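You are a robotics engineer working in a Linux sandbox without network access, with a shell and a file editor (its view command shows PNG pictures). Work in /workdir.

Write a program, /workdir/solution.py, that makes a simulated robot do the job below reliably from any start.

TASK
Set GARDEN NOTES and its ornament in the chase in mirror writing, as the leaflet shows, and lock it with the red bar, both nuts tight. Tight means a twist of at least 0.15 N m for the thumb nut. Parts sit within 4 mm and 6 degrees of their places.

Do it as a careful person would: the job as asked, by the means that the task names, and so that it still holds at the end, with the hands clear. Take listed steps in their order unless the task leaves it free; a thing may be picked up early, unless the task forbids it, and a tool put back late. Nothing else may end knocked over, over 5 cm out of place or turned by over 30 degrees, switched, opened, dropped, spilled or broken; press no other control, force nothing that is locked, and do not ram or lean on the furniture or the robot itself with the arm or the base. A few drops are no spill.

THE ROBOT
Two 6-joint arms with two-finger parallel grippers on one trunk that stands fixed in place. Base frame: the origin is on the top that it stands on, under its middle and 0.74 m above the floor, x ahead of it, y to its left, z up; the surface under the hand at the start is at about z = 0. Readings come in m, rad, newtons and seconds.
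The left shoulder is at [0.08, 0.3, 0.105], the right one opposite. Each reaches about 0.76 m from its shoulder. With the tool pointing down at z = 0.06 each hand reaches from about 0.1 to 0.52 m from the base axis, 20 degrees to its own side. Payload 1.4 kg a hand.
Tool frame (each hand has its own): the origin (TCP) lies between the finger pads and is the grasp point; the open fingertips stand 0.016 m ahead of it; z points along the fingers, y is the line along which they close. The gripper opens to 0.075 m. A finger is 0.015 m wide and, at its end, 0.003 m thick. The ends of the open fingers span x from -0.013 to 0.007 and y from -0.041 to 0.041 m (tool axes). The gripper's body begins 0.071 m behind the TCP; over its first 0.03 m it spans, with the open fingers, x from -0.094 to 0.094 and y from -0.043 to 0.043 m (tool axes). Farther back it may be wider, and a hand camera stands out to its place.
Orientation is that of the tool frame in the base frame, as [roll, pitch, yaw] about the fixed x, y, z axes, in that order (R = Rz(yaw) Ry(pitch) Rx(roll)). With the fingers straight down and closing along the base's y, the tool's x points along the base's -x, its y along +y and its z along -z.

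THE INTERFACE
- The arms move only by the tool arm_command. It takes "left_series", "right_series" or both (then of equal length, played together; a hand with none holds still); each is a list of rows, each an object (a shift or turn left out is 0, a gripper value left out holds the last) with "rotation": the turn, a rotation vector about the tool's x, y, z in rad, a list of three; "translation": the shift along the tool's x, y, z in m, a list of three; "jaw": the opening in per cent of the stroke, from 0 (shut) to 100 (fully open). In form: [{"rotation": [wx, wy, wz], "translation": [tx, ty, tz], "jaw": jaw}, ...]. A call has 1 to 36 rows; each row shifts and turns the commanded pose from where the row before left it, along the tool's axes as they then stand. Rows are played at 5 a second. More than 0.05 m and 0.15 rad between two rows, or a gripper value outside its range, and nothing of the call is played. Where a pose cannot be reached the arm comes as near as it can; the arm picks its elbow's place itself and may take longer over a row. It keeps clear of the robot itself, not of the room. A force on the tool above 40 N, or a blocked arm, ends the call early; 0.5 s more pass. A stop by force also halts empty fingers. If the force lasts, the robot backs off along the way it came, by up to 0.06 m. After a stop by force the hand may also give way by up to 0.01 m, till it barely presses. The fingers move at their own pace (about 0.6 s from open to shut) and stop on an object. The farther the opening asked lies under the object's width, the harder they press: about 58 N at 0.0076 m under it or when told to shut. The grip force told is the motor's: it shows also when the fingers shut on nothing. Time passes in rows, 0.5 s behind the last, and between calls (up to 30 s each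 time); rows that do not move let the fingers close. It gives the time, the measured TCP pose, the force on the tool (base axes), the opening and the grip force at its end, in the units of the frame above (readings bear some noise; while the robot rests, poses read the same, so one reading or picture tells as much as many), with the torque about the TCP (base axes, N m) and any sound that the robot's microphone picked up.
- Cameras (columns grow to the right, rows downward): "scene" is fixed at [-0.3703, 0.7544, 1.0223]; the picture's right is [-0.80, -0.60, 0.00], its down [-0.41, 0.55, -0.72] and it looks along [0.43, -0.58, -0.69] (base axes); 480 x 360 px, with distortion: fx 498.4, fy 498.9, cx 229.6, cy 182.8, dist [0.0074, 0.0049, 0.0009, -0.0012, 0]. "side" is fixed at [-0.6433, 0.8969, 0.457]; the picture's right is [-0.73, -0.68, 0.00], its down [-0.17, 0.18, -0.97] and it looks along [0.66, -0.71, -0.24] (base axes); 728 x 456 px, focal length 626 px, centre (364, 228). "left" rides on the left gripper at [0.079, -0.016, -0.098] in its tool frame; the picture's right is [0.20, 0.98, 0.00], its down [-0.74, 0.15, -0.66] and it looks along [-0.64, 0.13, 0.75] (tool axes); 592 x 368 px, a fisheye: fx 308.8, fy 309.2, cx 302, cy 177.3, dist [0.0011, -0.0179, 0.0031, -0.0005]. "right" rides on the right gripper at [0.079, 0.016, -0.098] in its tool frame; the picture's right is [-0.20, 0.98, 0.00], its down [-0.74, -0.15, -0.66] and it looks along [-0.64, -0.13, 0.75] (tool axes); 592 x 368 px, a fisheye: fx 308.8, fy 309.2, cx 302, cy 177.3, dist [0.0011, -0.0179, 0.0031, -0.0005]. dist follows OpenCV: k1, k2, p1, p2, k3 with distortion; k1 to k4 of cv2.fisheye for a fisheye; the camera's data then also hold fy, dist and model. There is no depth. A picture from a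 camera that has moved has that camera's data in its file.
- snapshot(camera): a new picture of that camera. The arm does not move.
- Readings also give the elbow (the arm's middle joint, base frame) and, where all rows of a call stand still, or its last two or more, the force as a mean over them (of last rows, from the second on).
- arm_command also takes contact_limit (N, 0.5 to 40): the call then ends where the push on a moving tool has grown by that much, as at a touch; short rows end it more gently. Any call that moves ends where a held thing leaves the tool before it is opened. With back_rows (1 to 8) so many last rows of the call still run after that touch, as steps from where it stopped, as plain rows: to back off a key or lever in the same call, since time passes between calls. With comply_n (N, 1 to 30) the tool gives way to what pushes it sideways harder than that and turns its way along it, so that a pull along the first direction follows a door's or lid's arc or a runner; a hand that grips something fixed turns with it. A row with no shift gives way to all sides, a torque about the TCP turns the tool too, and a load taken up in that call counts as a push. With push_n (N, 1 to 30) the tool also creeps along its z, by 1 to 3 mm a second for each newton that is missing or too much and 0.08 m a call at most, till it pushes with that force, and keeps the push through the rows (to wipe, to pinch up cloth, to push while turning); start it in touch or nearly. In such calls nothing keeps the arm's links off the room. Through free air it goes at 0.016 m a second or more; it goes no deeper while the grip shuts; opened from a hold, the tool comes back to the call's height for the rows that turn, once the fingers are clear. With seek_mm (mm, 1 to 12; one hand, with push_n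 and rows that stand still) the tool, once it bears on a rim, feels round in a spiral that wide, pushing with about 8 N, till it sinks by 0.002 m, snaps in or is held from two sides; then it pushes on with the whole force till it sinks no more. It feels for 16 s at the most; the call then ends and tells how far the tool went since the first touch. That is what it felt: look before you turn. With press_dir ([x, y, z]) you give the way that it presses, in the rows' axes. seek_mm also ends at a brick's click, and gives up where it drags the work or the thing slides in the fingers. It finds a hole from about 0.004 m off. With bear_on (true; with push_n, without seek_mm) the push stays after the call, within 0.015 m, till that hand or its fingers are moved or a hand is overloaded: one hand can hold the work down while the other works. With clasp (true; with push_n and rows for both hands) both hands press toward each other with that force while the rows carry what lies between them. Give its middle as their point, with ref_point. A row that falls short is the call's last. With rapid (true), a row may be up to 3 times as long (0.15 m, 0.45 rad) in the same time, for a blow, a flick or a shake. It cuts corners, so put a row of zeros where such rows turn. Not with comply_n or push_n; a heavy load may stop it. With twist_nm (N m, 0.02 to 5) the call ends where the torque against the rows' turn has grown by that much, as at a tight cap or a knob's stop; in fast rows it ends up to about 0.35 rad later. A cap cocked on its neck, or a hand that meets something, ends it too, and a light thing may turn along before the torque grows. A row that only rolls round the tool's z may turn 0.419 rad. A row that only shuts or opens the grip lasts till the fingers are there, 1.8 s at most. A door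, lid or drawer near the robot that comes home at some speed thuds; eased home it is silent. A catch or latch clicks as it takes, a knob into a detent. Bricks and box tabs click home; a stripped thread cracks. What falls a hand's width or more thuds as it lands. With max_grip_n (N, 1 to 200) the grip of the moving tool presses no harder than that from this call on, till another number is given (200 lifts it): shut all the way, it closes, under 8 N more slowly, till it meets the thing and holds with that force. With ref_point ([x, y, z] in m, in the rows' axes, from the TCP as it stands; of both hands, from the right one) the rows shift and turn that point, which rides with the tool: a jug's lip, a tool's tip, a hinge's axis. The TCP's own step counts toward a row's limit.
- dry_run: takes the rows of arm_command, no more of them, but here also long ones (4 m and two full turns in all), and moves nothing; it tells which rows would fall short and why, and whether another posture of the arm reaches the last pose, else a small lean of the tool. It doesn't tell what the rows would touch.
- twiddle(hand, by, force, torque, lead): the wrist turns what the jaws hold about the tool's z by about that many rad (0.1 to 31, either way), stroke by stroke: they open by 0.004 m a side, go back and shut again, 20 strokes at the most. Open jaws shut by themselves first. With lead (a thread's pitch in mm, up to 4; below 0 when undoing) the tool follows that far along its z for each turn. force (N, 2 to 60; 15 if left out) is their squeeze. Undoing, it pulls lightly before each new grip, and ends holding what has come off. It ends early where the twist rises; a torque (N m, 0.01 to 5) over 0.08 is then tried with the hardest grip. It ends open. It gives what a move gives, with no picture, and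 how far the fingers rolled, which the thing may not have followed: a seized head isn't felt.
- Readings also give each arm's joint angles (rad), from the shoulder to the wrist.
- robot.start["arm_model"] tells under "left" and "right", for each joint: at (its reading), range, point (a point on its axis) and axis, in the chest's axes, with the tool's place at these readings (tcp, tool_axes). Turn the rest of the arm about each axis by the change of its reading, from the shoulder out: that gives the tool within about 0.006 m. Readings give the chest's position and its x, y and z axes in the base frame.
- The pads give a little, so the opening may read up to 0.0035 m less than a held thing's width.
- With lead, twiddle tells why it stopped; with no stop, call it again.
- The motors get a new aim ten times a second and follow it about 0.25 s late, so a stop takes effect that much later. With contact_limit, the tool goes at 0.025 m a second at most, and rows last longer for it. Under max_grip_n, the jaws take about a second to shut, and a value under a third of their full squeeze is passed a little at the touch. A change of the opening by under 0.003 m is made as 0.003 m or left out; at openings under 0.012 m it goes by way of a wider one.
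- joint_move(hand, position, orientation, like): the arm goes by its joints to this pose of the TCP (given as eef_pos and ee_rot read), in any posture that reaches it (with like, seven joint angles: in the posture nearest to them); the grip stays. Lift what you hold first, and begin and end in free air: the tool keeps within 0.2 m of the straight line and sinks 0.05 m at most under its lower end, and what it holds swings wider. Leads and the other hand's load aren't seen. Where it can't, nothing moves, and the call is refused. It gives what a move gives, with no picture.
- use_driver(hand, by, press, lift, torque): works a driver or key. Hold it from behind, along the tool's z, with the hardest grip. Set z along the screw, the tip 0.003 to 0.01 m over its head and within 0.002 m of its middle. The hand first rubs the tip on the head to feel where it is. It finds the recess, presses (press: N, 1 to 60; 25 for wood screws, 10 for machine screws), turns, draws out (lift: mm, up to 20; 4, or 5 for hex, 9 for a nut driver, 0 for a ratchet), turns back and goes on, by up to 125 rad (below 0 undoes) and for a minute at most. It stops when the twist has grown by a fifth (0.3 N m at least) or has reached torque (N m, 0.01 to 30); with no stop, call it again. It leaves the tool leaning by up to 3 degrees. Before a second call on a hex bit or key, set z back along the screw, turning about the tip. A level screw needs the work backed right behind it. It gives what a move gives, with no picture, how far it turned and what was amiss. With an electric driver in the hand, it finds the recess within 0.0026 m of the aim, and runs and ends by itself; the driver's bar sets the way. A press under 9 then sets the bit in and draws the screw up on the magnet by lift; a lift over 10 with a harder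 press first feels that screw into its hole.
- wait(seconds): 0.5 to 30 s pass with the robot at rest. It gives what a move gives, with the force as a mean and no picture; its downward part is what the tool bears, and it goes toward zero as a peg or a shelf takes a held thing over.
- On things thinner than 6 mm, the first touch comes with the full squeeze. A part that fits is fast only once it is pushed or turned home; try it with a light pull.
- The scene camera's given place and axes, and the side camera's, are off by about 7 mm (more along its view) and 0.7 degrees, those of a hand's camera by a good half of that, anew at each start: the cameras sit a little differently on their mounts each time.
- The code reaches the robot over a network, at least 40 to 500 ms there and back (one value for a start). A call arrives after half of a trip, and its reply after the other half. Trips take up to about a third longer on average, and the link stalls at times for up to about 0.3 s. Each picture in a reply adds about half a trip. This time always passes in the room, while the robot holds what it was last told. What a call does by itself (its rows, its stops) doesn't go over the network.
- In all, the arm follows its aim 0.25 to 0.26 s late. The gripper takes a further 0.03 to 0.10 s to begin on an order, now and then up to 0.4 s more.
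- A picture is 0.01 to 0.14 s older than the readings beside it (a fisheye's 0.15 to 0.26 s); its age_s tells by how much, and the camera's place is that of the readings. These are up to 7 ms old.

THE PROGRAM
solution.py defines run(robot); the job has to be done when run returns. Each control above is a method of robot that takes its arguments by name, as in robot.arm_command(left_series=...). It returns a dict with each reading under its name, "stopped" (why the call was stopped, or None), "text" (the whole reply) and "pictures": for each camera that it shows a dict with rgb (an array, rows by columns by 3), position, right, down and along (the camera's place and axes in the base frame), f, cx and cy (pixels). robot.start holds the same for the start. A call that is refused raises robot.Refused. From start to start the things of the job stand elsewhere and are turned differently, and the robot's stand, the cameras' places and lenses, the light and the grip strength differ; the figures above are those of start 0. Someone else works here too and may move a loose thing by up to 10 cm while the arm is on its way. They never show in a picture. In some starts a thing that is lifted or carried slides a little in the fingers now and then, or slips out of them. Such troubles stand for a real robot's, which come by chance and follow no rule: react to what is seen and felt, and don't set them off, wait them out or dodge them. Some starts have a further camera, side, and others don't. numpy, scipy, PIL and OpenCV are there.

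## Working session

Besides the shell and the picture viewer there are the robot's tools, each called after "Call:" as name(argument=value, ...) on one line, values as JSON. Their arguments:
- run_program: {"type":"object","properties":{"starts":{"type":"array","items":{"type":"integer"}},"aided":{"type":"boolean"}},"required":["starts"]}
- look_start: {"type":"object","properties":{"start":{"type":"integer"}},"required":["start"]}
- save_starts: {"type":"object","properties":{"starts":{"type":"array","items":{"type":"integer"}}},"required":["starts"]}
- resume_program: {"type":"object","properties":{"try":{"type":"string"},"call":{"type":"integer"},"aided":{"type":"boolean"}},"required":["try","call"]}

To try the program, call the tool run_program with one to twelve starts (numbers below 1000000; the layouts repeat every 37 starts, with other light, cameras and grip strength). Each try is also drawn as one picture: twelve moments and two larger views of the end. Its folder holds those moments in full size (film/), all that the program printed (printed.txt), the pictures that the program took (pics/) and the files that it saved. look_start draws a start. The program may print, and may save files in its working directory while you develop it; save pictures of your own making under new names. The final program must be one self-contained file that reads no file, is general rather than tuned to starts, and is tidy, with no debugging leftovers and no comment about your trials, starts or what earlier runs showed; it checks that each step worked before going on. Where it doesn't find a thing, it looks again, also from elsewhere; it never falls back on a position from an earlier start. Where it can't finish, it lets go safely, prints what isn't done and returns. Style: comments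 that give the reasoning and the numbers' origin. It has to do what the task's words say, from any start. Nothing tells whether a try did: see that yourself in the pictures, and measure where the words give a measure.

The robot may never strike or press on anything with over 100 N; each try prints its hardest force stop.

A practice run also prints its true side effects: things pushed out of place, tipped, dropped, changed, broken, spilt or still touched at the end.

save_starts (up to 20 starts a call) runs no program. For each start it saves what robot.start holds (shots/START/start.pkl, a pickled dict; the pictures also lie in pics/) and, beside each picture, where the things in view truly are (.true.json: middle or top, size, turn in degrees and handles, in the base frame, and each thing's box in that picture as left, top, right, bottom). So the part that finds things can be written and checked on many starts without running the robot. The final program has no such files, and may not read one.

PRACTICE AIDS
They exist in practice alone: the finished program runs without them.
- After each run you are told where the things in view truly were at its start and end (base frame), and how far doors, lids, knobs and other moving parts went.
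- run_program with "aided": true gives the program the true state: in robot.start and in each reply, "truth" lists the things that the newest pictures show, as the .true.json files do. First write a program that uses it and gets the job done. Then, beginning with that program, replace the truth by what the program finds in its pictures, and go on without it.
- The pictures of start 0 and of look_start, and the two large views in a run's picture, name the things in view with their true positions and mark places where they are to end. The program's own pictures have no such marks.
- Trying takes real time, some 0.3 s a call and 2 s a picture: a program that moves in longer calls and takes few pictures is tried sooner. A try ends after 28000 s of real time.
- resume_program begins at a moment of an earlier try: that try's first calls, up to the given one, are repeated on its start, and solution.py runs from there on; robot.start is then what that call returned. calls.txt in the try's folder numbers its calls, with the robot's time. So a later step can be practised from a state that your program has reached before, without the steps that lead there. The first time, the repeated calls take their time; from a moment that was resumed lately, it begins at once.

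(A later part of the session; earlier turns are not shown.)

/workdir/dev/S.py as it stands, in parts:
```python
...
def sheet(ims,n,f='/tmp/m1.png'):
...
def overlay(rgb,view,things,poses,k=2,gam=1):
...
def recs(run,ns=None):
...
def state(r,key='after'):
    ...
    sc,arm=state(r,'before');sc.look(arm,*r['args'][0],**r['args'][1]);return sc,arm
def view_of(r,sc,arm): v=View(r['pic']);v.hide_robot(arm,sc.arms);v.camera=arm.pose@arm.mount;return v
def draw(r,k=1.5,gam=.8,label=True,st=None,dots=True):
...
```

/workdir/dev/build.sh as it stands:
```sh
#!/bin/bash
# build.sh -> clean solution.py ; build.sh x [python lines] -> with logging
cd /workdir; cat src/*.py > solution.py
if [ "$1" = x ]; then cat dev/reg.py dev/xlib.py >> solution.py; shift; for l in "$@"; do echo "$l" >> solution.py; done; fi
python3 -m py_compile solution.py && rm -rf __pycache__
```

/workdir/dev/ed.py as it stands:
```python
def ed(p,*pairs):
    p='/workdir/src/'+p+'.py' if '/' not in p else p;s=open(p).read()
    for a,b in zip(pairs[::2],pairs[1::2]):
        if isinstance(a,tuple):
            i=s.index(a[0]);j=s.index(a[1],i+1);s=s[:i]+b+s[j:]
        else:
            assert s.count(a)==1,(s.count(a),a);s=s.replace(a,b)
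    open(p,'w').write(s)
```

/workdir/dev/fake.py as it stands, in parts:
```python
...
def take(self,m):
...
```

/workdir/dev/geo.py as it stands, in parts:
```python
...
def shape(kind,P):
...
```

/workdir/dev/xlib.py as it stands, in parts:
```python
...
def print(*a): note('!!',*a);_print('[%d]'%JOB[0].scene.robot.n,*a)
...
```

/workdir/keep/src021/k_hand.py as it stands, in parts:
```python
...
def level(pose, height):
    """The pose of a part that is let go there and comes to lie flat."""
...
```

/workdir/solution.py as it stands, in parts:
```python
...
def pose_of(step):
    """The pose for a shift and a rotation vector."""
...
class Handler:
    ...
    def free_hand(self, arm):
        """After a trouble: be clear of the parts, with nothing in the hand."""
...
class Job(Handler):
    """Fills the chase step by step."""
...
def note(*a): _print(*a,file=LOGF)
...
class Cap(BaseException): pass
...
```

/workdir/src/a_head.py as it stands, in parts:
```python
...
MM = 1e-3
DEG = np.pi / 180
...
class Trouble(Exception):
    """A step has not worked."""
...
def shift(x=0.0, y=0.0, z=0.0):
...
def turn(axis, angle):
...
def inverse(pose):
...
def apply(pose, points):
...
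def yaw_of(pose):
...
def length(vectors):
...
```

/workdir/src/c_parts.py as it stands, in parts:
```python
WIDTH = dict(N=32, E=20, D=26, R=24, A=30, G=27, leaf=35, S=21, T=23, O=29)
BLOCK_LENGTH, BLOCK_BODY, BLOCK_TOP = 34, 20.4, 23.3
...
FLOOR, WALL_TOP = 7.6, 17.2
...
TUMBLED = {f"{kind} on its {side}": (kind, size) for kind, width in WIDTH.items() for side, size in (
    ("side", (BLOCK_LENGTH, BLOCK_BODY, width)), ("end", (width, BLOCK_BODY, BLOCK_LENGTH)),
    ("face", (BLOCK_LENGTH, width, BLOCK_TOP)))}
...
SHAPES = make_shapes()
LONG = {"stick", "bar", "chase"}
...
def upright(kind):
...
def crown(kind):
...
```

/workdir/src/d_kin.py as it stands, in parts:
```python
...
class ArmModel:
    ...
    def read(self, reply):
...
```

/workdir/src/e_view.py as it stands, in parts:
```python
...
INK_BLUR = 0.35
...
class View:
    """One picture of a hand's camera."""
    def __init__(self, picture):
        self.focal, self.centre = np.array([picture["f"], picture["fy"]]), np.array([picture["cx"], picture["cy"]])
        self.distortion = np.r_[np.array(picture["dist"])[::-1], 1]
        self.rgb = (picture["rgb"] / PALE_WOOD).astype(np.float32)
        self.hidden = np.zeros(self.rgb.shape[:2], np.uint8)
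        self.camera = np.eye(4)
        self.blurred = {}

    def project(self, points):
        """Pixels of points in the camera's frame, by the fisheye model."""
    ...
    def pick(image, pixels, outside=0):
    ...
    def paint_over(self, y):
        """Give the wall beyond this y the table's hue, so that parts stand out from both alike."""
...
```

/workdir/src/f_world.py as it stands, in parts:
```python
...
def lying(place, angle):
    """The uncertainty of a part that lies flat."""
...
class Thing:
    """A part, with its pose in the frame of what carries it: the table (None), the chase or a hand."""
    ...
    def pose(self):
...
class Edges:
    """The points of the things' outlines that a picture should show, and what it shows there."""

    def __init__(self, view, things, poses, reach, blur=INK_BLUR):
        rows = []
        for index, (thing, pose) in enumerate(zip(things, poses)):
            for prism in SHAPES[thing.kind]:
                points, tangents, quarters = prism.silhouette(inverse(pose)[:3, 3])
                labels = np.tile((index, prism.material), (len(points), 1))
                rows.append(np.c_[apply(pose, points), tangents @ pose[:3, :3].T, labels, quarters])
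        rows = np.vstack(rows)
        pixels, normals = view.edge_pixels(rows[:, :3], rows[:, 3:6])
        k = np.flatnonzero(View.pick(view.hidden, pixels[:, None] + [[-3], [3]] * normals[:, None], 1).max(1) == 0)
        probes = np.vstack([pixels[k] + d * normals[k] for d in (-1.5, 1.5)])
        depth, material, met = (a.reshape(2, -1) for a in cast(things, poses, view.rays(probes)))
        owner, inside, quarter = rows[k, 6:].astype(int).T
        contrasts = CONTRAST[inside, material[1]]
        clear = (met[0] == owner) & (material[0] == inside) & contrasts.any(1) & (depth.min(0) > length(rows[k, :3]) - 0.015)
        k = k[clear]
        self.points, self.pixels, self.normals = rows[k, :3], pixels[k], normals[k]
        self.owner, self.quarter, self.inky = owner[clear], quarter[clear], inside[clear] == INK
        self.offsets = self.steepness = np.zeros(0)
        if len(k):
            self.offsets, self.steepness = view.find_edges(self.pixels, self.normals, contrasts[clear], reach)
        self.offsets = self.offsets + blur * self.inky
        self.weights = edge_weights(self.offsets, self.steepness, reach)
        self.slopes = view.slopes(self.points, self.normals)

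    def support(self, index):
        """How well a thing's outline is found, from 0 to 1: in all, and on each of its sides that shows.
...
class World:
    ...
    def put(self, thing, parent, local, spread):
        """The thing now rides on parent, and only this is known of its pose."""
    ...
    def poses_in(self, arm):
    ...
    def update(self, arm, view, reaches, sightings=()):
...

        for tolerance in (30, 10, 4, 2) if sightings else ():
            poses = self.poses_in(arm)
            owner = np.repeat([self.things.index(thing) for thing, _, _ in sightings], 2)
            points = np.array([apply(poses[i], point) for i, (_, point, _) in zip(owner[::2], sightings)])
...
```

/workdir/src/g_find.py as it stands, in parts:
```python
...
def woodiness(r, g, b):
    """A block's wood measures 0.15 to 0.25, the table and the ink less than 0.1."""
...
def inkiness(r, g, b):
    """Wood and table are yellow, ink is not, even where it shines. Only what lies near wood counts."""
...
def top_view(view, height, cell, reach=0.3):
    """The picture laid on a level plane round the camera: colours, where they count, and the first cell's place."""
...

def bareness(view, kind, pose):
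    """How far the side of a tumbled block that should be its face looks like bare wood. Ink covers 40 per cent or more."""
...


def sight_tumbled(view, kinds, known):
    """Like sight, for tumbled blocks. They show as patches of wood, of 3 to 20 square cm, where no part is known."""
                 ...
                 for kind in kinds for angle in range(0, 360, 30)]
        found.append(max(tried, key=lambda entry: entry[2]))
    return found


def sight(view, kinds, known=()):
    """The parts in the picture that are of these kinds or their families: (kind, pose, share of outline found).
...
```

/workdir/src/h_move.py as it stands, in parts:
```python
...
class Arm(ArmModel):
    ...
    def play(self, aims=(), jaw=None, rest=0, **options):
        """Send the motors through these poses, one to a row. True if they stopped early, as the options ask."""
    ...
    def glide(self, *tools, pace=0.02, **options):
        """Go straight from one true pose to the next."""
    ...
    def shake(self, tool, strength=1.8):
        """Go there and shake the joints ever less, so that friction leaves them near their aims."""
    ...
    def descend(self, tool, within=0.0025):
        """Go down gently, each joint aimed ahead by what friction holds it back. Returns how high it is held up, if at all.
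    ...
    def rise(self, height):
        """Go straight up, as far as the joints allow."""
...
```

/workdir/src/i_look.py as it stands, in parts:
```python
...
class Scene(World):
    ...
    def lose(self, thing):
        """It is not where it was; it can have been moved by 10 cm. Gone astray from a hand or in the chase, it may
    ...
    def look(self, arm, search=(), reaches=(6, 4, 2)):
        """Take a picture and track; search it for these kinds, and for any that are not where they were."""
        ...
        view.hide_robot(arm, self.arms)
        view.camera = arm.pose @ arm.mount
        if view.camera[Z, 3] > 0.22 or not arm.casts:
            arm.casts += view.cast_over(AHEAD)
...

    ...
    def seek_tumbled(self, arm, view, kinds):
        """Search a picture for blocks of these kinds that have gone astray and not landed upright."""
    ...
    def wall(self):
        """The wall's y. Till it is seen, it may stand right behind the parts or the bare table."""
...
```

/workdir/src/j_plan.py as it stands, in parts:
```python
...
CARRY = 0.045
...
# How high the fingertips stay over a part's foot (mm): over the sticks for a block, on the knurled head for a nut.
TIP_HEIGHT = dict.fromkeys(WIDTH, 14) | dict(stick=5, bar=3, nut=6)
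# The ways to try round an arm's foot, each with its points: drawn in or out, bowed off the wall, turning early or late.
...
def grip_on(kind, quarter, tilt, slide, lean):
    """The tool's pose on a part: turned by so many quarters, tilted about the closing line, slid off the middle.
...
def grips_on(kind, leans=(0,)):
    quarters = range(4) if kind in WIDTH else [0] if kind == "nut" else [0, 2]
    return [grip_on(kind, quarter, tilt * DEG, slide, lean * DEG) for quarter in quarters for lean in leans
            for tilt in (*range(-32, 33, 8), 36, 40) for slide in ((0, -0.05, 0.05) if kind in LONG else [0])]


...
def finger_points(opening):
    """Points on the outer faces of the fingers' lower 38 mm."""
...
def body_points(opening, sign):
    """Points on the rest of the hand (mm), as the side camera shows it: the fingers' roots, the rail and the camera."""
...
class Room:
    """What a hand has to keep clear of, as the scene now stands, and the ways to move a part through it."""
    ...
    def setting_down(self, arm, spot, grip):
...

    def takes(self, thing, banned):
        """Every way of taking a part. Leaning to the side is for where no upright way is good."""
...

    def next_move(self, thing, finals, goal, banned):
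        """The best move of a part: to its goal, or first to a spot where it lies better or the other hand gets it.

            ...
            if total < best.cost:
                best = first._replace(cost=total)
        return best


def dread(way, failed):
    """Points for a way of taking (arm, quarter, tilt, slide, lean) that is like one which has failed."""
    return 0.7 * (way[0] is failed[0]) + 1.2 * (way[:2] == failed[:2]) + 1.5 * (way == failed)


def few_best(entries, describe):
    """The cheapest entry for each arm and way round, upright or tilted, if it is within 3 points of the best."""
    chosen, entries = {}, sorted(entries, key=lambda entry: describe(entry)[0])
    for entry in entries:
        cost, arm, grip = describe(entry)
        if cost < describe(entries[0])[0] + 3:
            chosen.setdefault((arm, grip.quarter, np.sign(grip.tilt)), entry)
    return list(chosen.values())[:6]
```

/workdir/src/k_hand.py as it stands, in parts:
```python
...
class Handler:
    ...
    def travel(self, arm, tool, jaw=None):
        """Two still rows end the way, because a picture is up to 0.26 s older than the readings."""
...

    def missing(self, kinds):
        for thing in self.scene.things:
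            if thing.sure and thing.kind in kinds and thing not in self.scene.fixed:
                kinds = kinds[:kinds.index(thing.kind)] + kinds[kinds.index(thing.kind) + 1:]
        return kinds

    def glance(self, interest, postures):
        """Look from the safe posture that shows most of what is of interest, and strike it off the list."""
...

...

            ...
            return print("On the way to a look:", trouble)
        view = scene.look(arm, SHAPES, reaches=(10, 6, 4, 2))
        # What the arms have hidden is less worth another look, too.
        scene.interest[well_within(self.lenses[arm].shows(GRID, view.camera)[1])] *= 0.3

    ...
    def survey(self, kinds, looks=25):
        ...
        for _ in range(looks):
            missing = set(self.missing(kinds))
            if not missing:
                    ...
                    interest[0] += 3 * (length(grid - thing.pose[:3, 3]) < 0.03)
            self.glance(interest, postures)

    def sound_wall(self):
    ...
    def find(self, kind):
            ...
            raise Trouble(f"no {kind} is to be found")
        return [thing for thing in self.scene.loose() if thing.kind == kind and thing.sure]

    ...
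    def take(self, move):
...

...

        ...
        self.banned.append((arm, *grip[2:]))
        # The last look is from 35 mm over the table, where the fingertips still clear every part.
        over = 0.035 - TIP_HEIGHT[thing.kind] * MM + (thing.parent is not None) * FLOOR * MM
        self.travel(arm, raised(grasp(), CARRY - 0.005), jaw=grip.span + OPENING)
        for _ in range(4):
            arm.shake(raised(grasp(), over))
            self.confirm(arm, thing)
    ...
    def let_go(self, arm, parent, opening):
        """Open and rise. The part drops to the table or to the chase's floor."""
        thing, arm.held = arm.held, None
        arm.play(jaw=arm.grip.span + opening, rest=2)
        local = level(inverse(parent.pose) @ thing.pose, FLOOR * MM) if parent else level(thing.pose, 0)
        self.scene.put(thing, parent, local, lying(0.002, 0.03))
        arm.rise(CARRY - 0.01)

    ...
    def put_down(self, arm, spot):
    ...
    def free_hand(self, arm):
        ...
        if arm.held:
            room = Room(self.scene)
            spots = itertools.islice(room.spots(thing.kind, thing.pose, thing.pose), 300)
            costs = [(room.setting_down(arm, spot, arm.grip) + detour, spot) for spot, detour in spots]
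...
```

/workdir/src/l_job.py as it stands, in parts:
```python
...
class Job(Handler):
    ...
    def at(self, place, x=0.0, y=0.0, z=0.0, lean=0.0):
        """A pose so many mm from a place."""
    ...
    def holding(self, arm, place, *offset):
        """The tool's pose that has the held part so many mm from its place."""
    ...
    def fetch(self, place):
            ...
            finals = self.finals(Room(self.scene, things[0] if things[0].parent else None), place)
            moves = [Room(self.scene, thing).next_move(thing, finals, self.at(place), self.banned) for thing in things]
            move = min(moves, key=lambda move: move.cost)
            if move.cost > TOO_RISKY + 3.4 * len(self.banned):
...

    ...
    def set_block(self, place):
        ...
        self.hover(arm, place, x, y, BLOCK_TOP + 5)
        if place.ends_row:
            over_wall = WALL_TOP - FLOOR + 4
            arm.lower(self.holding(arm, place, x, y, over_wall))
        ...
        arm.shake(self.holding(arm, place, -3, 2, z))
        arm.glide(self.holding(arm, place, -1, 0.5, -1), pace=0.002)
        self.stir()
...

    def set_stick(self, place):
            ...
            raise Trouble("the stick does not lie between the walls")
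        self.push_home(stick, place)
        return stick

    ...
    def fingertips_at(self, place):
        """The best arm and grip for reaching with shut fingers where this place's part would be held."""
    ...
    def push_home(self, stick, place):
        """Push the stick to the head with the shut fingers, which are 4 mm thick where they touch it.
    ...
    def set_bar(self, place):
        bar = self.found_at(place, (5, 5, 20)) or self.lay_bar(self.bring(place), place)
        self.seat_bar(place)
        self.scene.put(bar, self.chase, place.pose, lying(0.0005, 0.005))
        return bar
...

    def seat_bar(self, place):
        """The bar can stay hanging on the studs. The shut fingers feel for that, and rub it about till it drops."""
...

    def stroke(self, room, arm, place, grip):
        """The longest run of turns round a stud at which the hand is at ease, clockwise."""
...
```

```bash
cd /workdir; cat > /tmp/e2.py <<'E'
exec(open('/workdir/dev/ed.py').read())
ed('j_plan',
"TIP_HEIGHT = dict.fromkeys(WIDTH, 14) | dict(stick=5, bar=3, nut=6)","TIP_HEIGHT = dict.fromkeys(WIDTH, 14) | dict.fromkeys(TUMBLED, 9) | dict(stick=5, bar=3, nut=6)\n# The hand's body clears the table between these tilts. Rolled by the 72 degrees between them, a block falls over.\nTILTS = np.array([*range(-32, 33, 8), 36, 40]) * DEG",
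'''    quarters = range(4) if kind in WIDTH else [0] if kind == "nut" else [0, 2]
    return [grip_on(kind, quarter, tilt * DEG, slide, lean * DEG) for quarter in quarters for lean in leans
            for tilt in (*range(-32, 33, 8), 36, 40) for slide in ((0, -0.05, 0.05) if kind in LONG else [0])]''',
'''    quarters = [0, 2] if kind in LONG else [0] if kind == "nut" else range(4)
    return [grip_on(kind, quarter, tilt, slide, lean * DEG) for quarter in quarters for lean in leans
            for tilt in TILTS for slide in ((0, -0.05, 0.05) if kind in LONG else [0])]''',
'''    def takes(self, thing, banned):''',
'''    def best_spot(self, arm, thing, grip, turned=np.eye(4)):
        """The cost and the pose of setting a part down nearby, turned so on its spot."""
        spots = itertools.islice(self.spots(thing.kind, thing.pose, thing.pose), 300)
        return min(((self.setting_down(arm, spot @ turned, grip) + detour, spot @ turned) for spot, detour in spots),
                   key=lambda entry: entry[0], default=(np.inf, None))

    def takes(self, thing, banned):''',
'''                best = first._replace(cost=total)
        return best
''','''                best = first._replace(cost=total)
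        return best

    def next_roll(self, thing, banned):
        """The best move of a tumbled block. It is taken with the hand tilted over its face, and set on the edge
        opposite with the hand tilted back."""
        _, deep, high = SHAPES[thing.kind][0].high
        rolled = shift(y=-high / 2) @ turn(X, -np.ptp(TILTS)) @ shift(y=-deep)
        grips = [grip for grip in grips_on(thing.kind) if grip.tilt in TILTS[[0, -1]] and grip.pose[Y, Z] > 0.5]
        ends = {(arm, grip.quarter, grip.tilt): (*self.best_spot(arm, thing, grip, rolled), arm, grip)
                for arm in self.scene.arms for grip in grips}
        finals = [(cost, arm, grip) for cost, _, arm, grip in ends.values() if cost < np.inf]
        move = self.next_move(thing, finals, thing.pose, banned)
        if move.spot is None and move.cost < np.inf:
            return move._replace(spot=ends[move.arm, move.grip.quarter, move.grip.tilt][1])
        return move
''')
ed('k_hand',
'''            if thing.sure and thing.kind in kinds and thing not in self.scene.fixed:
                kinds = kinds[:kinds.index(thing.kind)] + kinds[kinds.index(thing.kind) + 1:]
        return kinds''','''            if thing.sure and thing not in self.scene.fixed:
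                wanted[upright(thing.kind)] -= 1
        return set(+wanted)''',
'''    def missing(self, kinds):
''','''    def missing(self, kinds):
        wanted = Counter(kinds)
''',
"def glance(self, interest, postures):","def glance(self, interest, postures, missing=()):",
'''        view = scene.look(arm, SHAPES, reaches=(10, 6, 4, 2))
''','''        view = scene.look(arm, SHAPES, reaches=(10, 6, 4, 2))
        scene.seek_tumbled(arm, view, missing)
''',
"missing = set(self.missing(kinds))","missing = self.missing(kinds)",
'''            self.glance(interest, postures)
''','''            self.glance(interest, postures, missing)
''',
"if thing.kind == kind and thing.sure]","if upright(thing.kind) == kind and thing.sure]",
'''        # The last look is from 35 mm over the table, where the fingertips still clear every part.
        over = 0.035 - TIP_HEIGHT[thing.kind] * MM + (thing.parent is not None) * FLOOR * MM''',
'''        # The last look is from where the fingertips still clear every part by 11 mm.
        over = (max(BLOCK_TOP, crown(thing.kind)[Z] / MM) + 11 - TIP_HEIGHT[thing.kind] + FLOOR * bool(thing.parent)) * MM''',
'''        """Open and rise. The part drops to the table or to the chase's floor."""
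        thing, arm.held = arm.held, None
        arm.play(jaw=arm.grip.span + opening, rest=2)
        local = level(inverse(parent.pose) @ thing.pose, FLOOR * MM) if parent else level(thing.pose, 0)
        self.scene.put(thing, parent, local, lying(0.002, 0.03))
''','''        """Open and rise. The part drops to the table or to the chase's floor, or it falls over if it is held aslant."""
        thing, arm.held = arm.held, None
        arm.play(jaw=arm.grip.span + opening, rest=2)
        if thing.pose[Z, Z] < 0.7:
            self.scene.lose(thing)
        else:
            local = level(inverse(parent.pose) @ thing.pose, FLOOR * MM) if parent else level(thing.pose, 0)
            self.scene.put(thing, parent, local, lying(0.002, 0.03))
''',
('''            room = Room(self.scene)
            spots = itertools.islice''','\n\n'),
'''            spot = Room(self.scene).best_spot(arm, thing, arm.grip)[1]
            if spot is None:
                raise Trouble(f"there is no room to put the {thing.kind} down")
            self.put_down(arm, spot)''')
ed('l_job',
'''        for _ in range(4):
            things = self.find(place.kind)''','''        for _ in range(7):
            things = self.find(place.kind)''',
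"            moves = [Room(self.scene, thing).next_move(thing, finals, self.at(place), self.banned) for thing in things]\n",
'''            moves = [room.next_roll(thing, self.banned) if thing.kind in TUMBLED
                     else room.next_move(thing, finals, self.at(place), self.banned)
                     for thing in things for room in [Room(self.scene, thing)]]
''',
'''        if place.ends_row:
            over_wall''','''        # Where the block has been taken too deep, the fingertips would rub on the stick.
        deep = max(0, arm.grip.pose[Z, 3] - inverse(thing.local)[Z, 3]) / MM
        z += deep
        if place.ends_row:
            over_wall''',
"arm.glide(self.holding(arm, place, -1, 0.5, -1), pace=0.002)","arm.glide(self.holding(arm, place, -1, 0.5, deep - 1), pace=0.002)",
'''        self.push_home(stick, place)
''','''        self.seat(place, (inverse(self.at(place)) @ stick.pose)[Y, 3] / MM)
        self.push_home(stick, place)
''',
"        self.seat_bar(place)\n","        self.seat(place)\n",
("    def seat_bar(self","    def stroke("),
'''    def seat(self, place, y=0.0):
        """A stick can stay hanging on a wall, and the bar on its studs. The shut fingers feel for that in its middle,
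        which lies y mm from the place, and rub it about till it drops."""
        arm, grip = self.fingertips_at(place)

        def touch(along, across, z):
            return self.at(place, along, y + across, z + crown(place.kind)[Z] / MM - TIP_HEIGHT[place.kind]) @ grip.pose

        self.travel(arm, touch(0, 0, 30), jaw=0)
        spots = [(0, 0)] + [(0, -6), (12, 0), (-12, 0), (0, 6)] * 2
        for here, there in zip(spots, spots[1:]):
            high = arm.descend(touch(*here, -1)) / MM
            if not high:
                return arm.rise(CARRY - 0.01)
            arm.glide(touch(*there, high - 4), pace=0.002)
            arm.shake(touch(*there, high - 4))
        raise Trouble(f"the {place.kind} does not lie flat")

''')
E
python3 /tmp/e2.py; tail -12 src/k_hand.py
cat > /tmp/t1.py <<'E'
exec(open('/workdir/dev/S.py').read())
for kind in ('S on its side','N on its end','leaf on its face','stick'):
  _,deep,high=SHAPES[kind][0].high
  rolled = shift(y=-high / 2) @ turn(X, -np.ptp(TILTS)) @ shift(y=-deep)
  for g in grips_on(kind):
    if g.tilt in TILTS[[0,-1]] and (g.pose[Y,Z]>.5 or kind=='stick' and not g.slide):
        print(kind,g.quarter,round(g.tilt/DEG),[ (round(apply(T@g.pose,body_points(.046,1))[:,2].min()*1e3),round(apply(T@g.pose,finger_points(.046))[:,2].min()*1e3)) for T in(np.eye(4),rolled)])
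E
python3 /tmp/t1.py
```

```text
        low = arm.pose[Z, 3] < CARRY + 0.025
        if (thing or low) and not arm.held and arm.reply[arm.name + "_grasp_force"] > 3:
            arm.play(jaw=arm.width + 0.008, rest=2)
        if low:
            arm.rise(CARRY + 0.03 - arm.pose[Z, 3])
        if arm.held:
            spot = Room(self.scene).best_spot(arm, thing, arm.grip)[1]
            if spot is None:
                raise Trouble(f"there is no room to put the {thing.kind} down")
            self.put_down(arm, spot)


S on its side 1 -32 [(49, 9), (17, 11)]
S on its side 3 40 [(17, 11), (50, 11)]
N on its end 1 -32 [(49, 9), (17, 11)]
N on its end 3 40 [(17, 11), (50, 11)]
leaf on its face 1 -32 [(49, 9), (24, 18)]
leaf on its face 3 40 [(17, 11), (57, 18)]
stick 0 -32 [(45, 5), (-15, -13)]
stick 0 40 [(13, 7), (-33, -17)]
stick 2 -32 [(45, 5), (-15, -13)]
stick 2 40 [(13, 7), (-33, -17)]
```

```bash
cd /workdir; cat > /tmp/e3.py <<'E'
exec(open('/workdir/dev/ed.py').read())
ed('j_plan',
"\n# The hand's body clears the table between these tilts. Rolled by the 72 degrees between them, a block falls over.\nTILTS = np.array([*range(-32, 33, 8), 36, 40]) * DEG",
"\n# Rolled by this much, a tumbled block falls over by itself, and the hand's body still clears the table by 17 mm.\nROLL = 72 * DEG",
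"grip_on(kind, quarter, tilt, slide, lean * DEG)","grip_on(kind, quarter, tilt * DEG, slide, lean * DEG)",
"for tilt in TILTS for","for tilt in (*range(-32, 33, 8), 36, 40) for",
"-np.ptp(TILTS)","-ROLL",
'''        grips = [grip for grip in grips_on(thing.kind) if grip.tilt in TILTS[[0, -1]] and grip.pose[Y, Z] > 0.5]
''','',
"for arm in self.scene.arms for grip in grips}","for arm in self.scene.arms for grip in grips_on(thing.kind) if grip.pose[Y, Z] > 0.5}")
E
python3 /tmp/e3.py; cat > dev/tumb.py <<'E'
# tumb.py run kind first last : sight tumbled blocks in recorded glances
exec(open('/workdir/dev/S.py').read())
run,kind,a0,a1=sys.argv[1],sys.argv[2],int(sys.argv[3]),int(sys.argv[4]);ims=[]
for r in recs(run,range(a0,a1)):
    sc,a=state(r);v=view_of(r,sc,a);v.rgb/=np.median(a.casts or [np.ones(3)],0).astype(np.float32);v.paint_over(sc.wall()+.015)
    t=time.time();f=sight_tumbled(v,[b for b in TUMBLED if upright(b)==kind],[t for t in sc.things if t.confirmed])
    print(r['n'],r['h'][0],'%.1fs'%(time.time()-t),' | '.join('%s %.2f %s y%d b%.2f/%.2f'%(k.split()[-1],s,(p[:3,3]*1e3).round().astype(int),yaw_of(p)/DEG,bareness(v,k,p),bareness(v,k,p@turn(Z,np.pi))) for k,p,s in f if s>.45))
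E
python3 dev/tumb.py 031_start212 S 293 400
```

```text
294 r 0.4s side 0.96 [ 268 -228    0] y-12 b0.00/0.05 | end 0.95 [ 412 -194    6] y23 b0.00/-0.02
296 r 0.2s side 0.98 [ 269 -228   -1] y-12 b0.00/0.00
298 r 0.5s side 0.86 [ 269 -225    6] y-13 b0.00/0.08 | face 0.66 [ 588 -163   -5] y179 b0.00/0.00 | face 0.50 [ 555 -139   -3] y-61 b-0.03/0.00
300 r 0.2s side 0.47 [ 269 -225    1] y30 b0.00/0.00
304 l 0.2s end 0.48 [433 428   9] y179 b0.00/-0.14
306 l 0.2s 
310 r 0.2s end 0.60 [ 551 -138   -3] y-65 b-0.10/0.00
312 r 0.0s 
316 l 0.2s 
320 r 0.0s 
324 l 0.2s 
328 r 0.0s 
330 r 0.3s side 0.96 [ 269 -228   -1] y-11 b-0.10/0.00 | face 0.60 [ 547 -131   -2] y-56 b-0.12/0.00
334 l 0.0s 
336 l 0.0s 
338 l 0.0s 
342 r 0.0s 
346 l 0.2s 
350 r 0.7s side 0.90 [ 269 -228    0] y-9 b0.00/0.00 | end 0.61 [ 548 -129    8] y179 b0.00/-0.00 | side 0.63 [ 579 -112    4] y-179 b0.00/-0.02 | side 0.55 [ 595 -102   -4] y-89 b-0.16/0.00
354 l 0.2s 
358 r 0.0s 
360 r 0.2s face 0.91 [ 268 -226   -7] y-8 b-0.11/0.00
364 l 0.2s 
368 r 0.2s end 0.57 [ 558 -147    7] y-86 b0.05/0.00
372 l 0.3s 
374 l 0.0s 
376 l 0.2s side 0.71 [564  91   8] y-7 b0.00/0.00
378 l 0.0s 
382 r 0.6s side 0.87 [ 269 -227    0] y167 b0.00/0.00 | face 0.61 [ 558 -127    2] y1 b0.02/0.00 | face 0.53 [ 586 -115    4] y-179 b0.00/-0.03 | side 0.53 [609 -96  -2] y-88 b-0.21/0.00
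386 l 0.2s 
390 r 0.0s 
394 l 0.0s 
398 r 0.2s side 0.97 [ 269 -228   -1] y-12 b0.00/0.00
```

```bash
cd /workdir; cat > /tmp/t2.py <<'E'
exec(open('/workdir/dev/S.py').read())
ims=[]
for r in recs('031_start212',[294,298]):
    sc,a=state(r,'before');ims.append(draw(r,1.3,st=(sc,a)))
    print([(t.kind,(t.pose[:2,3]*1e3).round()) for t in sc.things if t.kind in 'NEO' and t.parent is None])
    sc,a=state(r);v=view_of(r,sc,a);v.rgb/=np.median(a.casts,0).astype(np.float32);v.paint_over(sc.wall()+.015)
    print([(k,(p[:3,3]*1e3).round(),round(s,2)) for k,p,s in sight(v,['N'])])
    col,good,o=top_view(v,.022,.0015);col[~good]=np.median(col[good,1]);im=inkiness(*cv2.split(col))*good
    im=cv2.applyColorMap(np.uint8(np.clip(im*255,0,255)),cv2.COLORMAP_JET)[...,::-1];x=np.zeros_like(ims[0]);im=cv2.resize(im,None,fx=2,fy=2)[:x.shape[0],:x.shape[1]];x[:im.shape[0],:im.shape[1]]=im;ims.append(x)
sheet(ims,2)
E
python3 /tmp/t2.py
```

```text
[('E', array([ 382., -305.])), ('O', array([ 158., -296.])), ('N', array([ 424., -199.]))]
[('E', array([ 386., -308.,   -6.]), np.float64(0.62)), ('O', array([ 157., -299.,   -5.]), np.float64(0.82)), ('N', array([ 427., -197.,   -3.]), np.float64(0.76))]
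[('O', array([ 157., -296.])), ('E', array([ 383., -305.]))]
[('E', array([ 384., -310.,   -5.]), np.float64(0.58)), ('O', array([ 154., -301.,   -7.]), np.float64(0.79)), ('N', array([ 428., -201.,   -6.]), np.float64(0.55))]
```

View /tmp/m1.png

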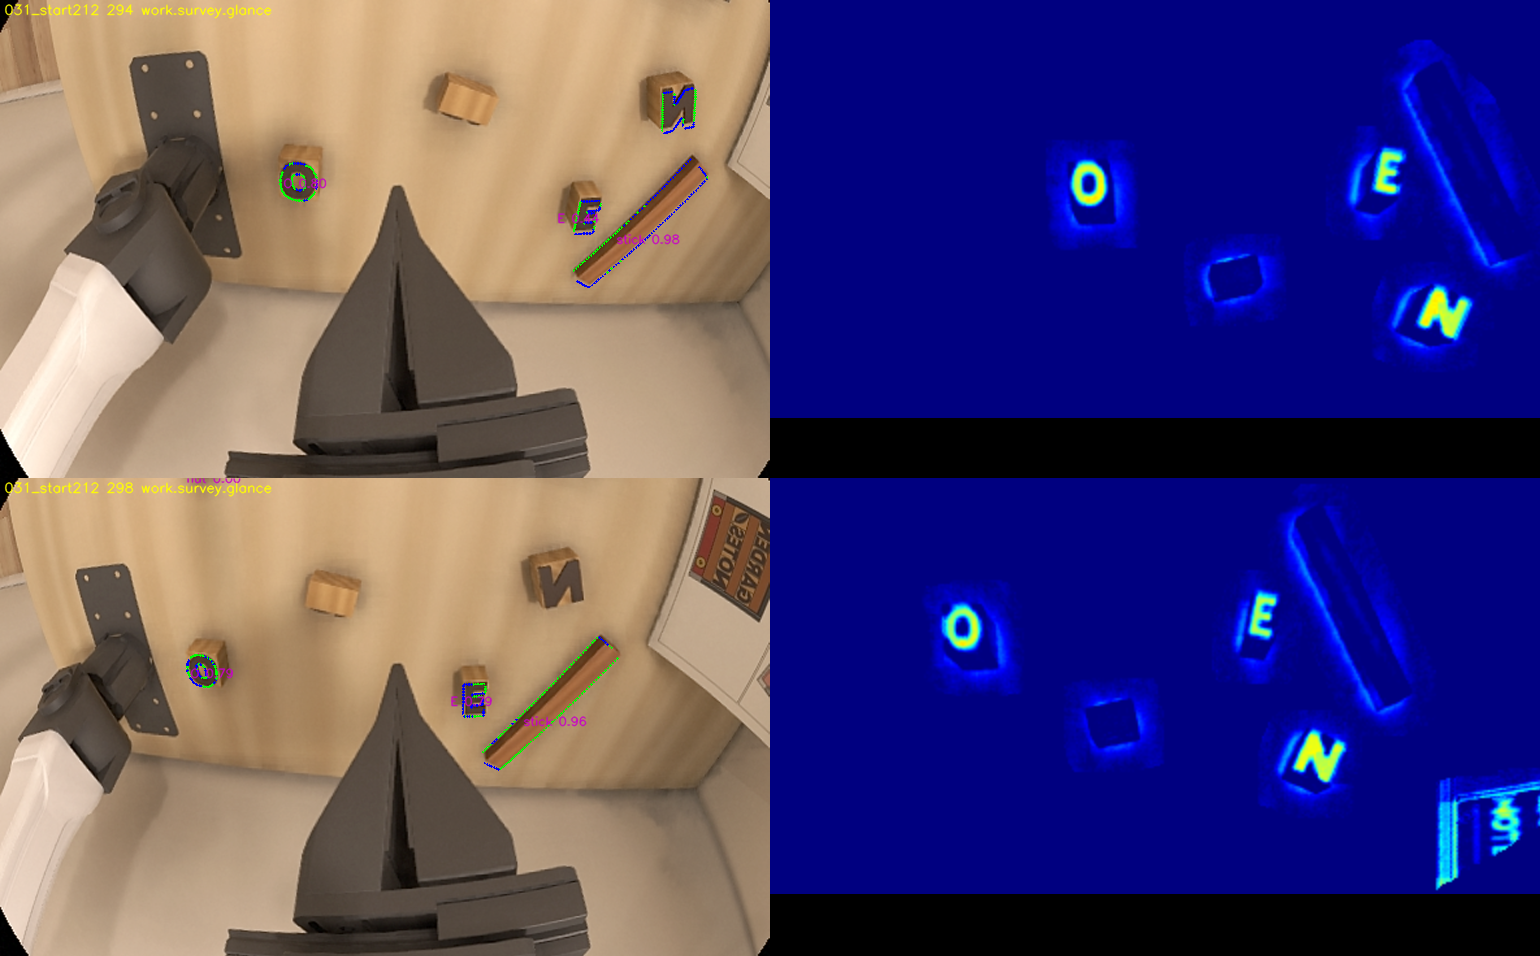

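```bash
cd /workdir; cat > /tmp/t2.py <<'E'
exec(open('/workdir/dev/S.py').read())
ims=[]
for r in recs('031_start212',[294,298,310]):
    sc,a=state(r);v=view_of(r,sc,a);v.rgb/=np.median(a.casts,0).astype(np.float32);v.paint_over(sc.wall()+.015)
    print('blur',a.errors[a.BLUR],r['pic'].get('age_s'))
    for k,p,s in sight(v,['N']):
        if k not in 'NE': continue
        loc=inverse(v.camera)@p;u=v.project(apply(loc,crown(k))).astype(int);K=8
        im=overlay(r['pic']['rgb'],v,[Thing(k,loc)],[loc],K,.7);im=np.pad(im,((25*K,25*K),(25*K,25*K),(0,0)))[u[1]*K:(u[1]+50)*K,u[0]*K:(u[0]+50)*K].copy()
        e=Edges(v,[Thing(k,loc)],[loc],2);print(r['n'],k,round(s,2),'off',np.percentile(e.offsets,[10,50,90]),'steep',np.percentile(e.steepness,[10,50,90])*100,{q:round(x,2) for q,x in e.support(0)[1].items()})
        ims.append(im)
sheet(ims,3)
E
python3 /tmp/t2.py
```

```text
blur -0.2563107644843612 0.226
294 E 0.62 off [-1.  -0.5  0.9] steep [15.9 34.1 42.4] {0: np.float64(0.84), 1: np.float64(0.61), 2: np.float64(0.51), 3: np.float64(0.83)}
294 N 0.76 off [-0.8 -0.1  0.4] steep [17.2 36.8 45.7] {0: np.float64(0.75), 1: np.float64(0.82), 2: np.float64(0.97), 3: np.float64(0.92)}
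blur -0.26366767125413393 0.2
298 E 0.58 off [-1.5 -0.5  0.3] steep [15.6 30.5 41.7] {0: np.float64(0.83), 1: np.float64(0.87), 2: np.float64(0.7), 3: np.float64(0.46)}
298 N 0.55 off [-0.9 -0.2  0.6] steep [17.7 32.9 41.1] {0: np.float64(0.91), 1: np.float64(0.33), 2: np.float64(0.8), 3: np.float64(0.9)}
blur -0.27283042912696476 0.205
310 E 0.83 off [-0.5 -0.   0.5] steep [18.8 26.8 40. ] {0: np.float64(0.96), 1: np.float64(0.9), 2: np.float64(0.75), 3: np.float64(0.94)}
310 N 0.77 off [-1.1 -0.1  0.3] steep [15.7 32.1 46.6] {0: np.float64(0.69), 1: np.float64(0.97), 2: np.float64(0.97), 3: np.float64(0.76)}
```

View /tmp/m1.png

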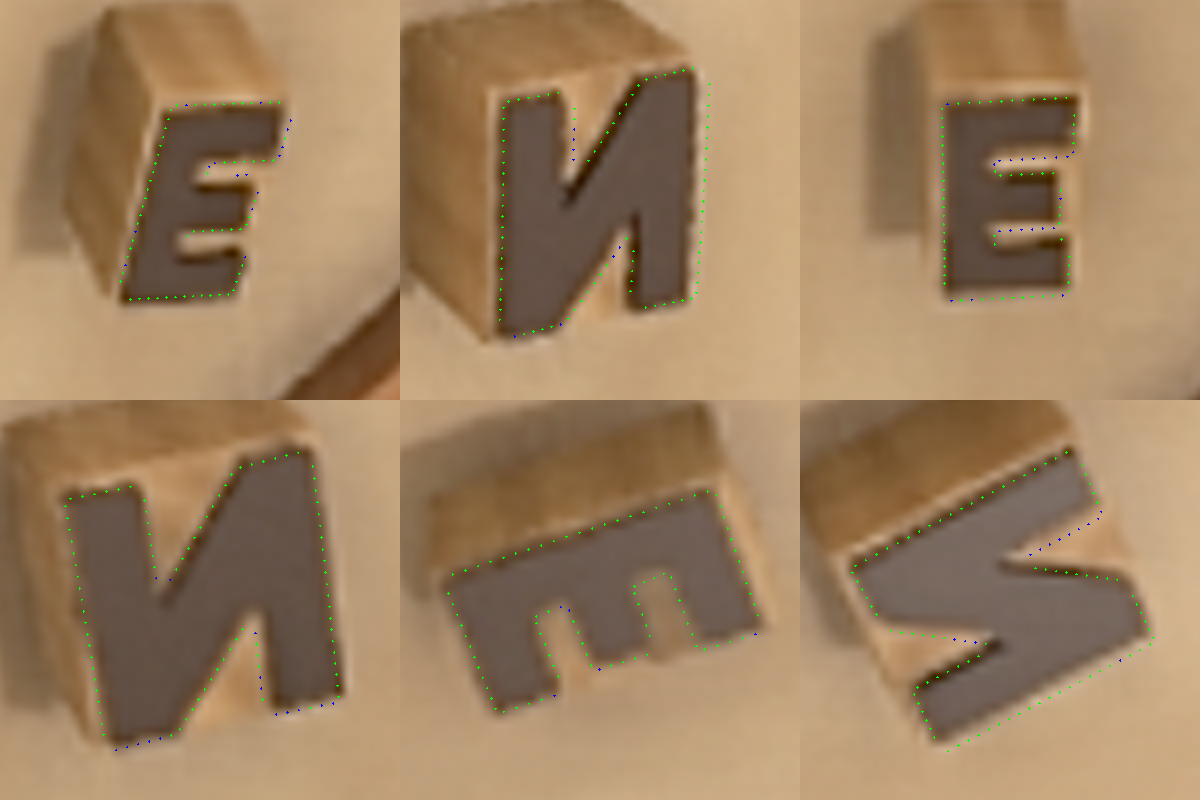

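```bash
cd /workdir; cat > /tmp/e4.py <<'E'
exec(open('/workdir/dev/ed.py').read())
ed('e_view',"        self.camera = np.eye(4)\n        self.blurred = {}\n","        self.camera, self.ink_blur, self.blurred = np.eye(4), INK_BLUR, {}\n")
ed('f_world',"reach, blur=INK_BLUR):","reach):","self.offsets + blur * self.inky","self.offsets + view.ink_blur * self.inky",
'''            poses = self.poses_in(arm)
            edges = Edges(view, self.things, poses, reach, INK_BLUR - arm.errors[arm.BLUR])''',
'''            poses, view.ink_blur = self.poses_in(arm), INK_BLUR - arm.errors[arm.BLUR]
            edges = Edges(view, self.things, poses, reach)''')
ed('i_look','''        view.camera = arm.pose @ arm.mount
        if view.camera[Z, 3] > 0.22''','''        view.camera, view.ink_blur = arm.pose @ arm.mount, INK_BLUR - arm.errors[arm.BLUR]
        if view.camera[Z, 3] > 0.22''')
ed('g_find',("def bareness(","def sight_tumbled"),
'''def bareness(view, kind, pose, on_top=False):
    """Above 0 if the top of a tumbled block, or the side that should be its face, is bare wood. Ink would cover
    40 per cent or more. A side that is turned away says nothing."""
    local, steps = inverse(view.camera) @ pose, np.linspace(-0.8, 0.8, 8)
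    points = [(a, b, 1) if on_top else (a, -1, (b + 1) / 2) for a in steps for b in steps]
    points = apply(local, points * SHAPES[kind][0].high)
    facing = (-local[:3, Z] if on_top else local[:3, Y]) @ points.mean(0) / length(points.mean(0))
    pixels = view.project(points)[None]
    if facing < 0.25 or View.pick(view.hidden, pixels, 1).any():
        return 0.0
    return facing * (np.mean(woodiness(*cv2.split(View.pick(view.rgb, pixels))) > 0.11) - 0.8)


''',
'''        found.append(max(tried, key=lambda entry: entry[2]))
''','''        kind, pose, share = max(tried, key=lambda entry: entry[2])
        if bareness(view, kind, pose, on_top=True) > 0:
            found.append((kind, pose, share))
''')
E
python3 /tmp/e4.py; sed -i 's/v.camera=arm.pose@arm.mount;return v/v.camera=arm.pose@arm.mount;v.ink_blur=INK_BLUR-arm.errors[arm.BLUR];return v/' dev/S.py; python3 dev/tumb.py 031_start212 S 293 530 | grep -v 's $'; python3 /tmp/t2.py | cut -c1-60
```

```text
294 r 0.3s side 0.96 [ 268 -228    0] y-12 b0.00/0.05
296 r 0.2s side 0.98 [ 269 -228   -1] y-12 b0.00/0.00
298 r 0.5s side 0.86 [ 269 -225    6] y-13 b0.00/0.08
330 r 0.4s side 0.96 [ 269 -228   -1] y-11 b-0.09/0.00
350 r 0.7s side 0.90 [ 269 -228    0] y-9 b0.00/0.00 | side 0.63 [ 579 -112    4] y-179 b0.00/-0.00
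368 r 0.2s end 0.57 [ 558 -147    7] y-86 b-0.00/0.00
382 r 0.7s side 0.87 [ 269 -227    0] y167 b0.00/0.00 | face 0.61 [ 558 -127    2] y1 b0.00/0.00
398 r 0.2s side 0.97 [ 269 -228   -1] y-12 b0.00/0.00
416 r 0.2s face 0.93 [ 275 -231  -10] y-10 b0.00/0.00
428 r 0.4s side 0.96 [ 269 -228   -2] y-13 b0.00/0.00
436 r 0.2s face 0.48 [ 550 -136    2] y84 b0.00/-0.09
440 r 0.7s face 0.92 [ 267 -227   -6] y-8 b0.00/0.00 | face 0.53 [ 552 -127    1] y0 b0.02/0.00
474 r 0.8s face 0.90 [ 267 -227   -6] y-8 b0.00/0.00 | face 0.53 [ 558 -125    2] y-178 b0.00/0.05
476 r 0.4s side 0.93 [ 269 -228   -1] y-11 b-0.05/0.00 | end 0.62 [ 549 -131    6] y2 b0.02/0.00
479 r 0.2s end 0.86 [ 275 -231   -5] y-102 b0.00/0.00
487 r 0.2s end 0.60 [ 558 -147    8] y-86 b-0.01/0.00
489 r 0.2s side 0.96 [ 269 -228    1] y-12 b0.00/0.05
507 r 0.7s side 0.88 [ 269 -228   -1] y-9 b0.00/0.00 | face 0.57 [ 552 -128    3] y0 b0.02/0.00
523 r 0.7s side 0.94 [ 270 -228    1] y-12 b0.00/0.09
525 r 0.2s side 0.97 [ 269 -229   -1] y-11 b0.00/0.00
blur -0.2563107644843612 0.226
294 E 0.66 off [-0.8 -0.3  1.1] steep [17.6 34.8 42. ] {0: n
294 N 0.74 off [-0.7  0.   0.7] steep [16.1 36.9 44.3] {0: n
blur -0.26366767125413393 0.2
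298 E 0.64 off [-1.1 -0.4  0.9] steep [15.1 29.9 39.8] {0: n
298 N 0.54 off [-0.7 -0.1  1.1] steep [16.6 32.4 40.5] {0: n
blur -0.27283042912696476 0.205
310 E 0.85 off [-0.3  0.1  0.7] steep [18.5 26.9 39.5] {0: n
310 N 0.8 off [-0.8 -0.1  0.5] steep [15.5 32.1 46.5] {0: np
```

```bash
cd /workdir; cat > dev/x_tumble.py <<'E'
def x_roll(job,thing,parity):
    room=Room(job.scene,thing);ends={}
    lo,hi=-SHAPES[thing.kind][0].high,SHAPES[thing.kind][0].high
    box=np.array([(x,y,z) for x in(lo[0],hi[0]) for y in(lo[1],hi[1]) for z in(0,crown(thing.kind)[2])])
    for g in grips_on(thing.kind):
        if abs(g.tilt)>30*DEG and g.quarter%2==parity and (thing.kind in WIDTH or g.pose[Y,Z]<-.5):
            R=pose_of(np.r_[0,0,0,turn(Z,g.quarter*np.pi/2)[:3,Y]*-np.sign(g.tilt)*ROLL]);P=apply(R,box);R=shift(-P[:,0].mean(),-P[:,1].mean(),-P[:,2].min())@R
            for arm in job.scene.arms: ends[arm,g.quarter,g.tilt]=(*room.best_spot(arm,thing,g,R),arm,g)
    m=room.next_move(thing,[(c,a,g) for c,_,a,g in ends.values() if c<np.inf],thing.pose,[]);last=m.spot is None
    if last: m=m._replace(spot=ends[m.arm,m.grip.quarter,m.grip.tilt][1])
    job.take(m);job.put_down(m.arm,m.spot);job.banned.clear();return last
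def x_tumble(job,kind,mode):
    note('XTUMBLE',kind,mode,'call',job.scene.robot.n,'t %.0f'%job.scene.robot.t)
    for stage in range(1+(mode=='face')):
        for _ in range(4):
            try:
                if x_roll(job,job.find(kind)[0],int(mode=='end' or stage==1)): break
            except Trouble as e:
                print('x',e)
                for a in job.scene.arms: job.free_hand(a)
    print('tumbled',kind,mode)
def x_right(job,kind):
    for _ in range(8):
        try:
            t=job.find(kind)[0];note('XFOUND',t.kind,'votes %.1f'%t.votes,'t %.0f'%job.scene.robot.t)
            if t.kind==kind: return print('righted',kind)
            m=Room(job.scene,t).next_roll(t,job.banned);job.take(m);job.put_down(m.arm,m.spot);job.banned.clear()
        except Trouble as e:
            print('r',e)
            for a in job.scene.arms: job.free_hand(a)
            if 'to be found' in str(e): return
def x_plan(robot,n):
    rng=np.random.default_rng(int(abs(robot.start['left_eef_pos'][2])*1e5+robot.start['pictures']['left']['rgb'].sum()))
    return list(zip(map(str,rng.permutation([*'DRAGSTO','leaf'])[:n]),map(str,rng.permutation(['side','end','face']))))
_sw=Job.sound_wall
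def sound_wall(self):
    _sw(self)
    for kind,mode in x_plan(self.scene.robot,XN):
        x_tumble(self,kind,mode)
        if XRIGHT: x_right(self,kind)
    if XRIGHT: raise Cap()
Job.sound_wall=sound_wall
E
dev/build.sh x 'CAP=1500' 'XN=3;XRIGHT=True'; cat dev/x_tumble.py >> solution.py; python3 -m py_compile solution.py; (timeout 500 python3 dev/fake.py 33 1 2>&1 | tail -8)
cat > /tmp/t3.py <<'E'
exec(open('/workdir/dev/S.py').read())
r=next(recs('031_start212',[294]));sc,a=state(r,'before');sc.look(a,SHAPES);sc.seek_tumbled(a,sc.views[a],['S']);print([(t.kind,t.support,t.votes) for t in sc.things if t.kind in TUMBLED])
t=[t for t in sc.things if t.kind in TUMBLED][0];t0=time.time();m=Room(sc,t).next_roll(t,[]);print(m.cost,m.arm.name,m.grip[2:],m.spot.round(2),time.time()-t0)
E
python3 /tmp/t3.py
```

```text
The forme is set and locked.
33 t1335 looks93 cpu35 lim-0.00 wall10 low43@stick:r2/-8=2 | survey16 nut:l0/-16=10 (110) (230) regrasps 4
The forme is set and locked.
1 t1263 looks89 cpu37 lim0.00 wall9 low43@stick:l0/-8=3 | survey18 (240) (240) regrasps 2
[('S on its side', np.float64(0.9638536670071765), 0.0)]
3.4564261663462275 right (1, -0.5585053606381855, 0, 0.0) [[-0.9  0.1  0.5  0.2]
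 [-0.5 -0.3 -0.8 -0.2]
 [ 0.  -0.9  0.3  0. ]
 [ 0.   0.   0.   1. ]] 2.597834587097168
```

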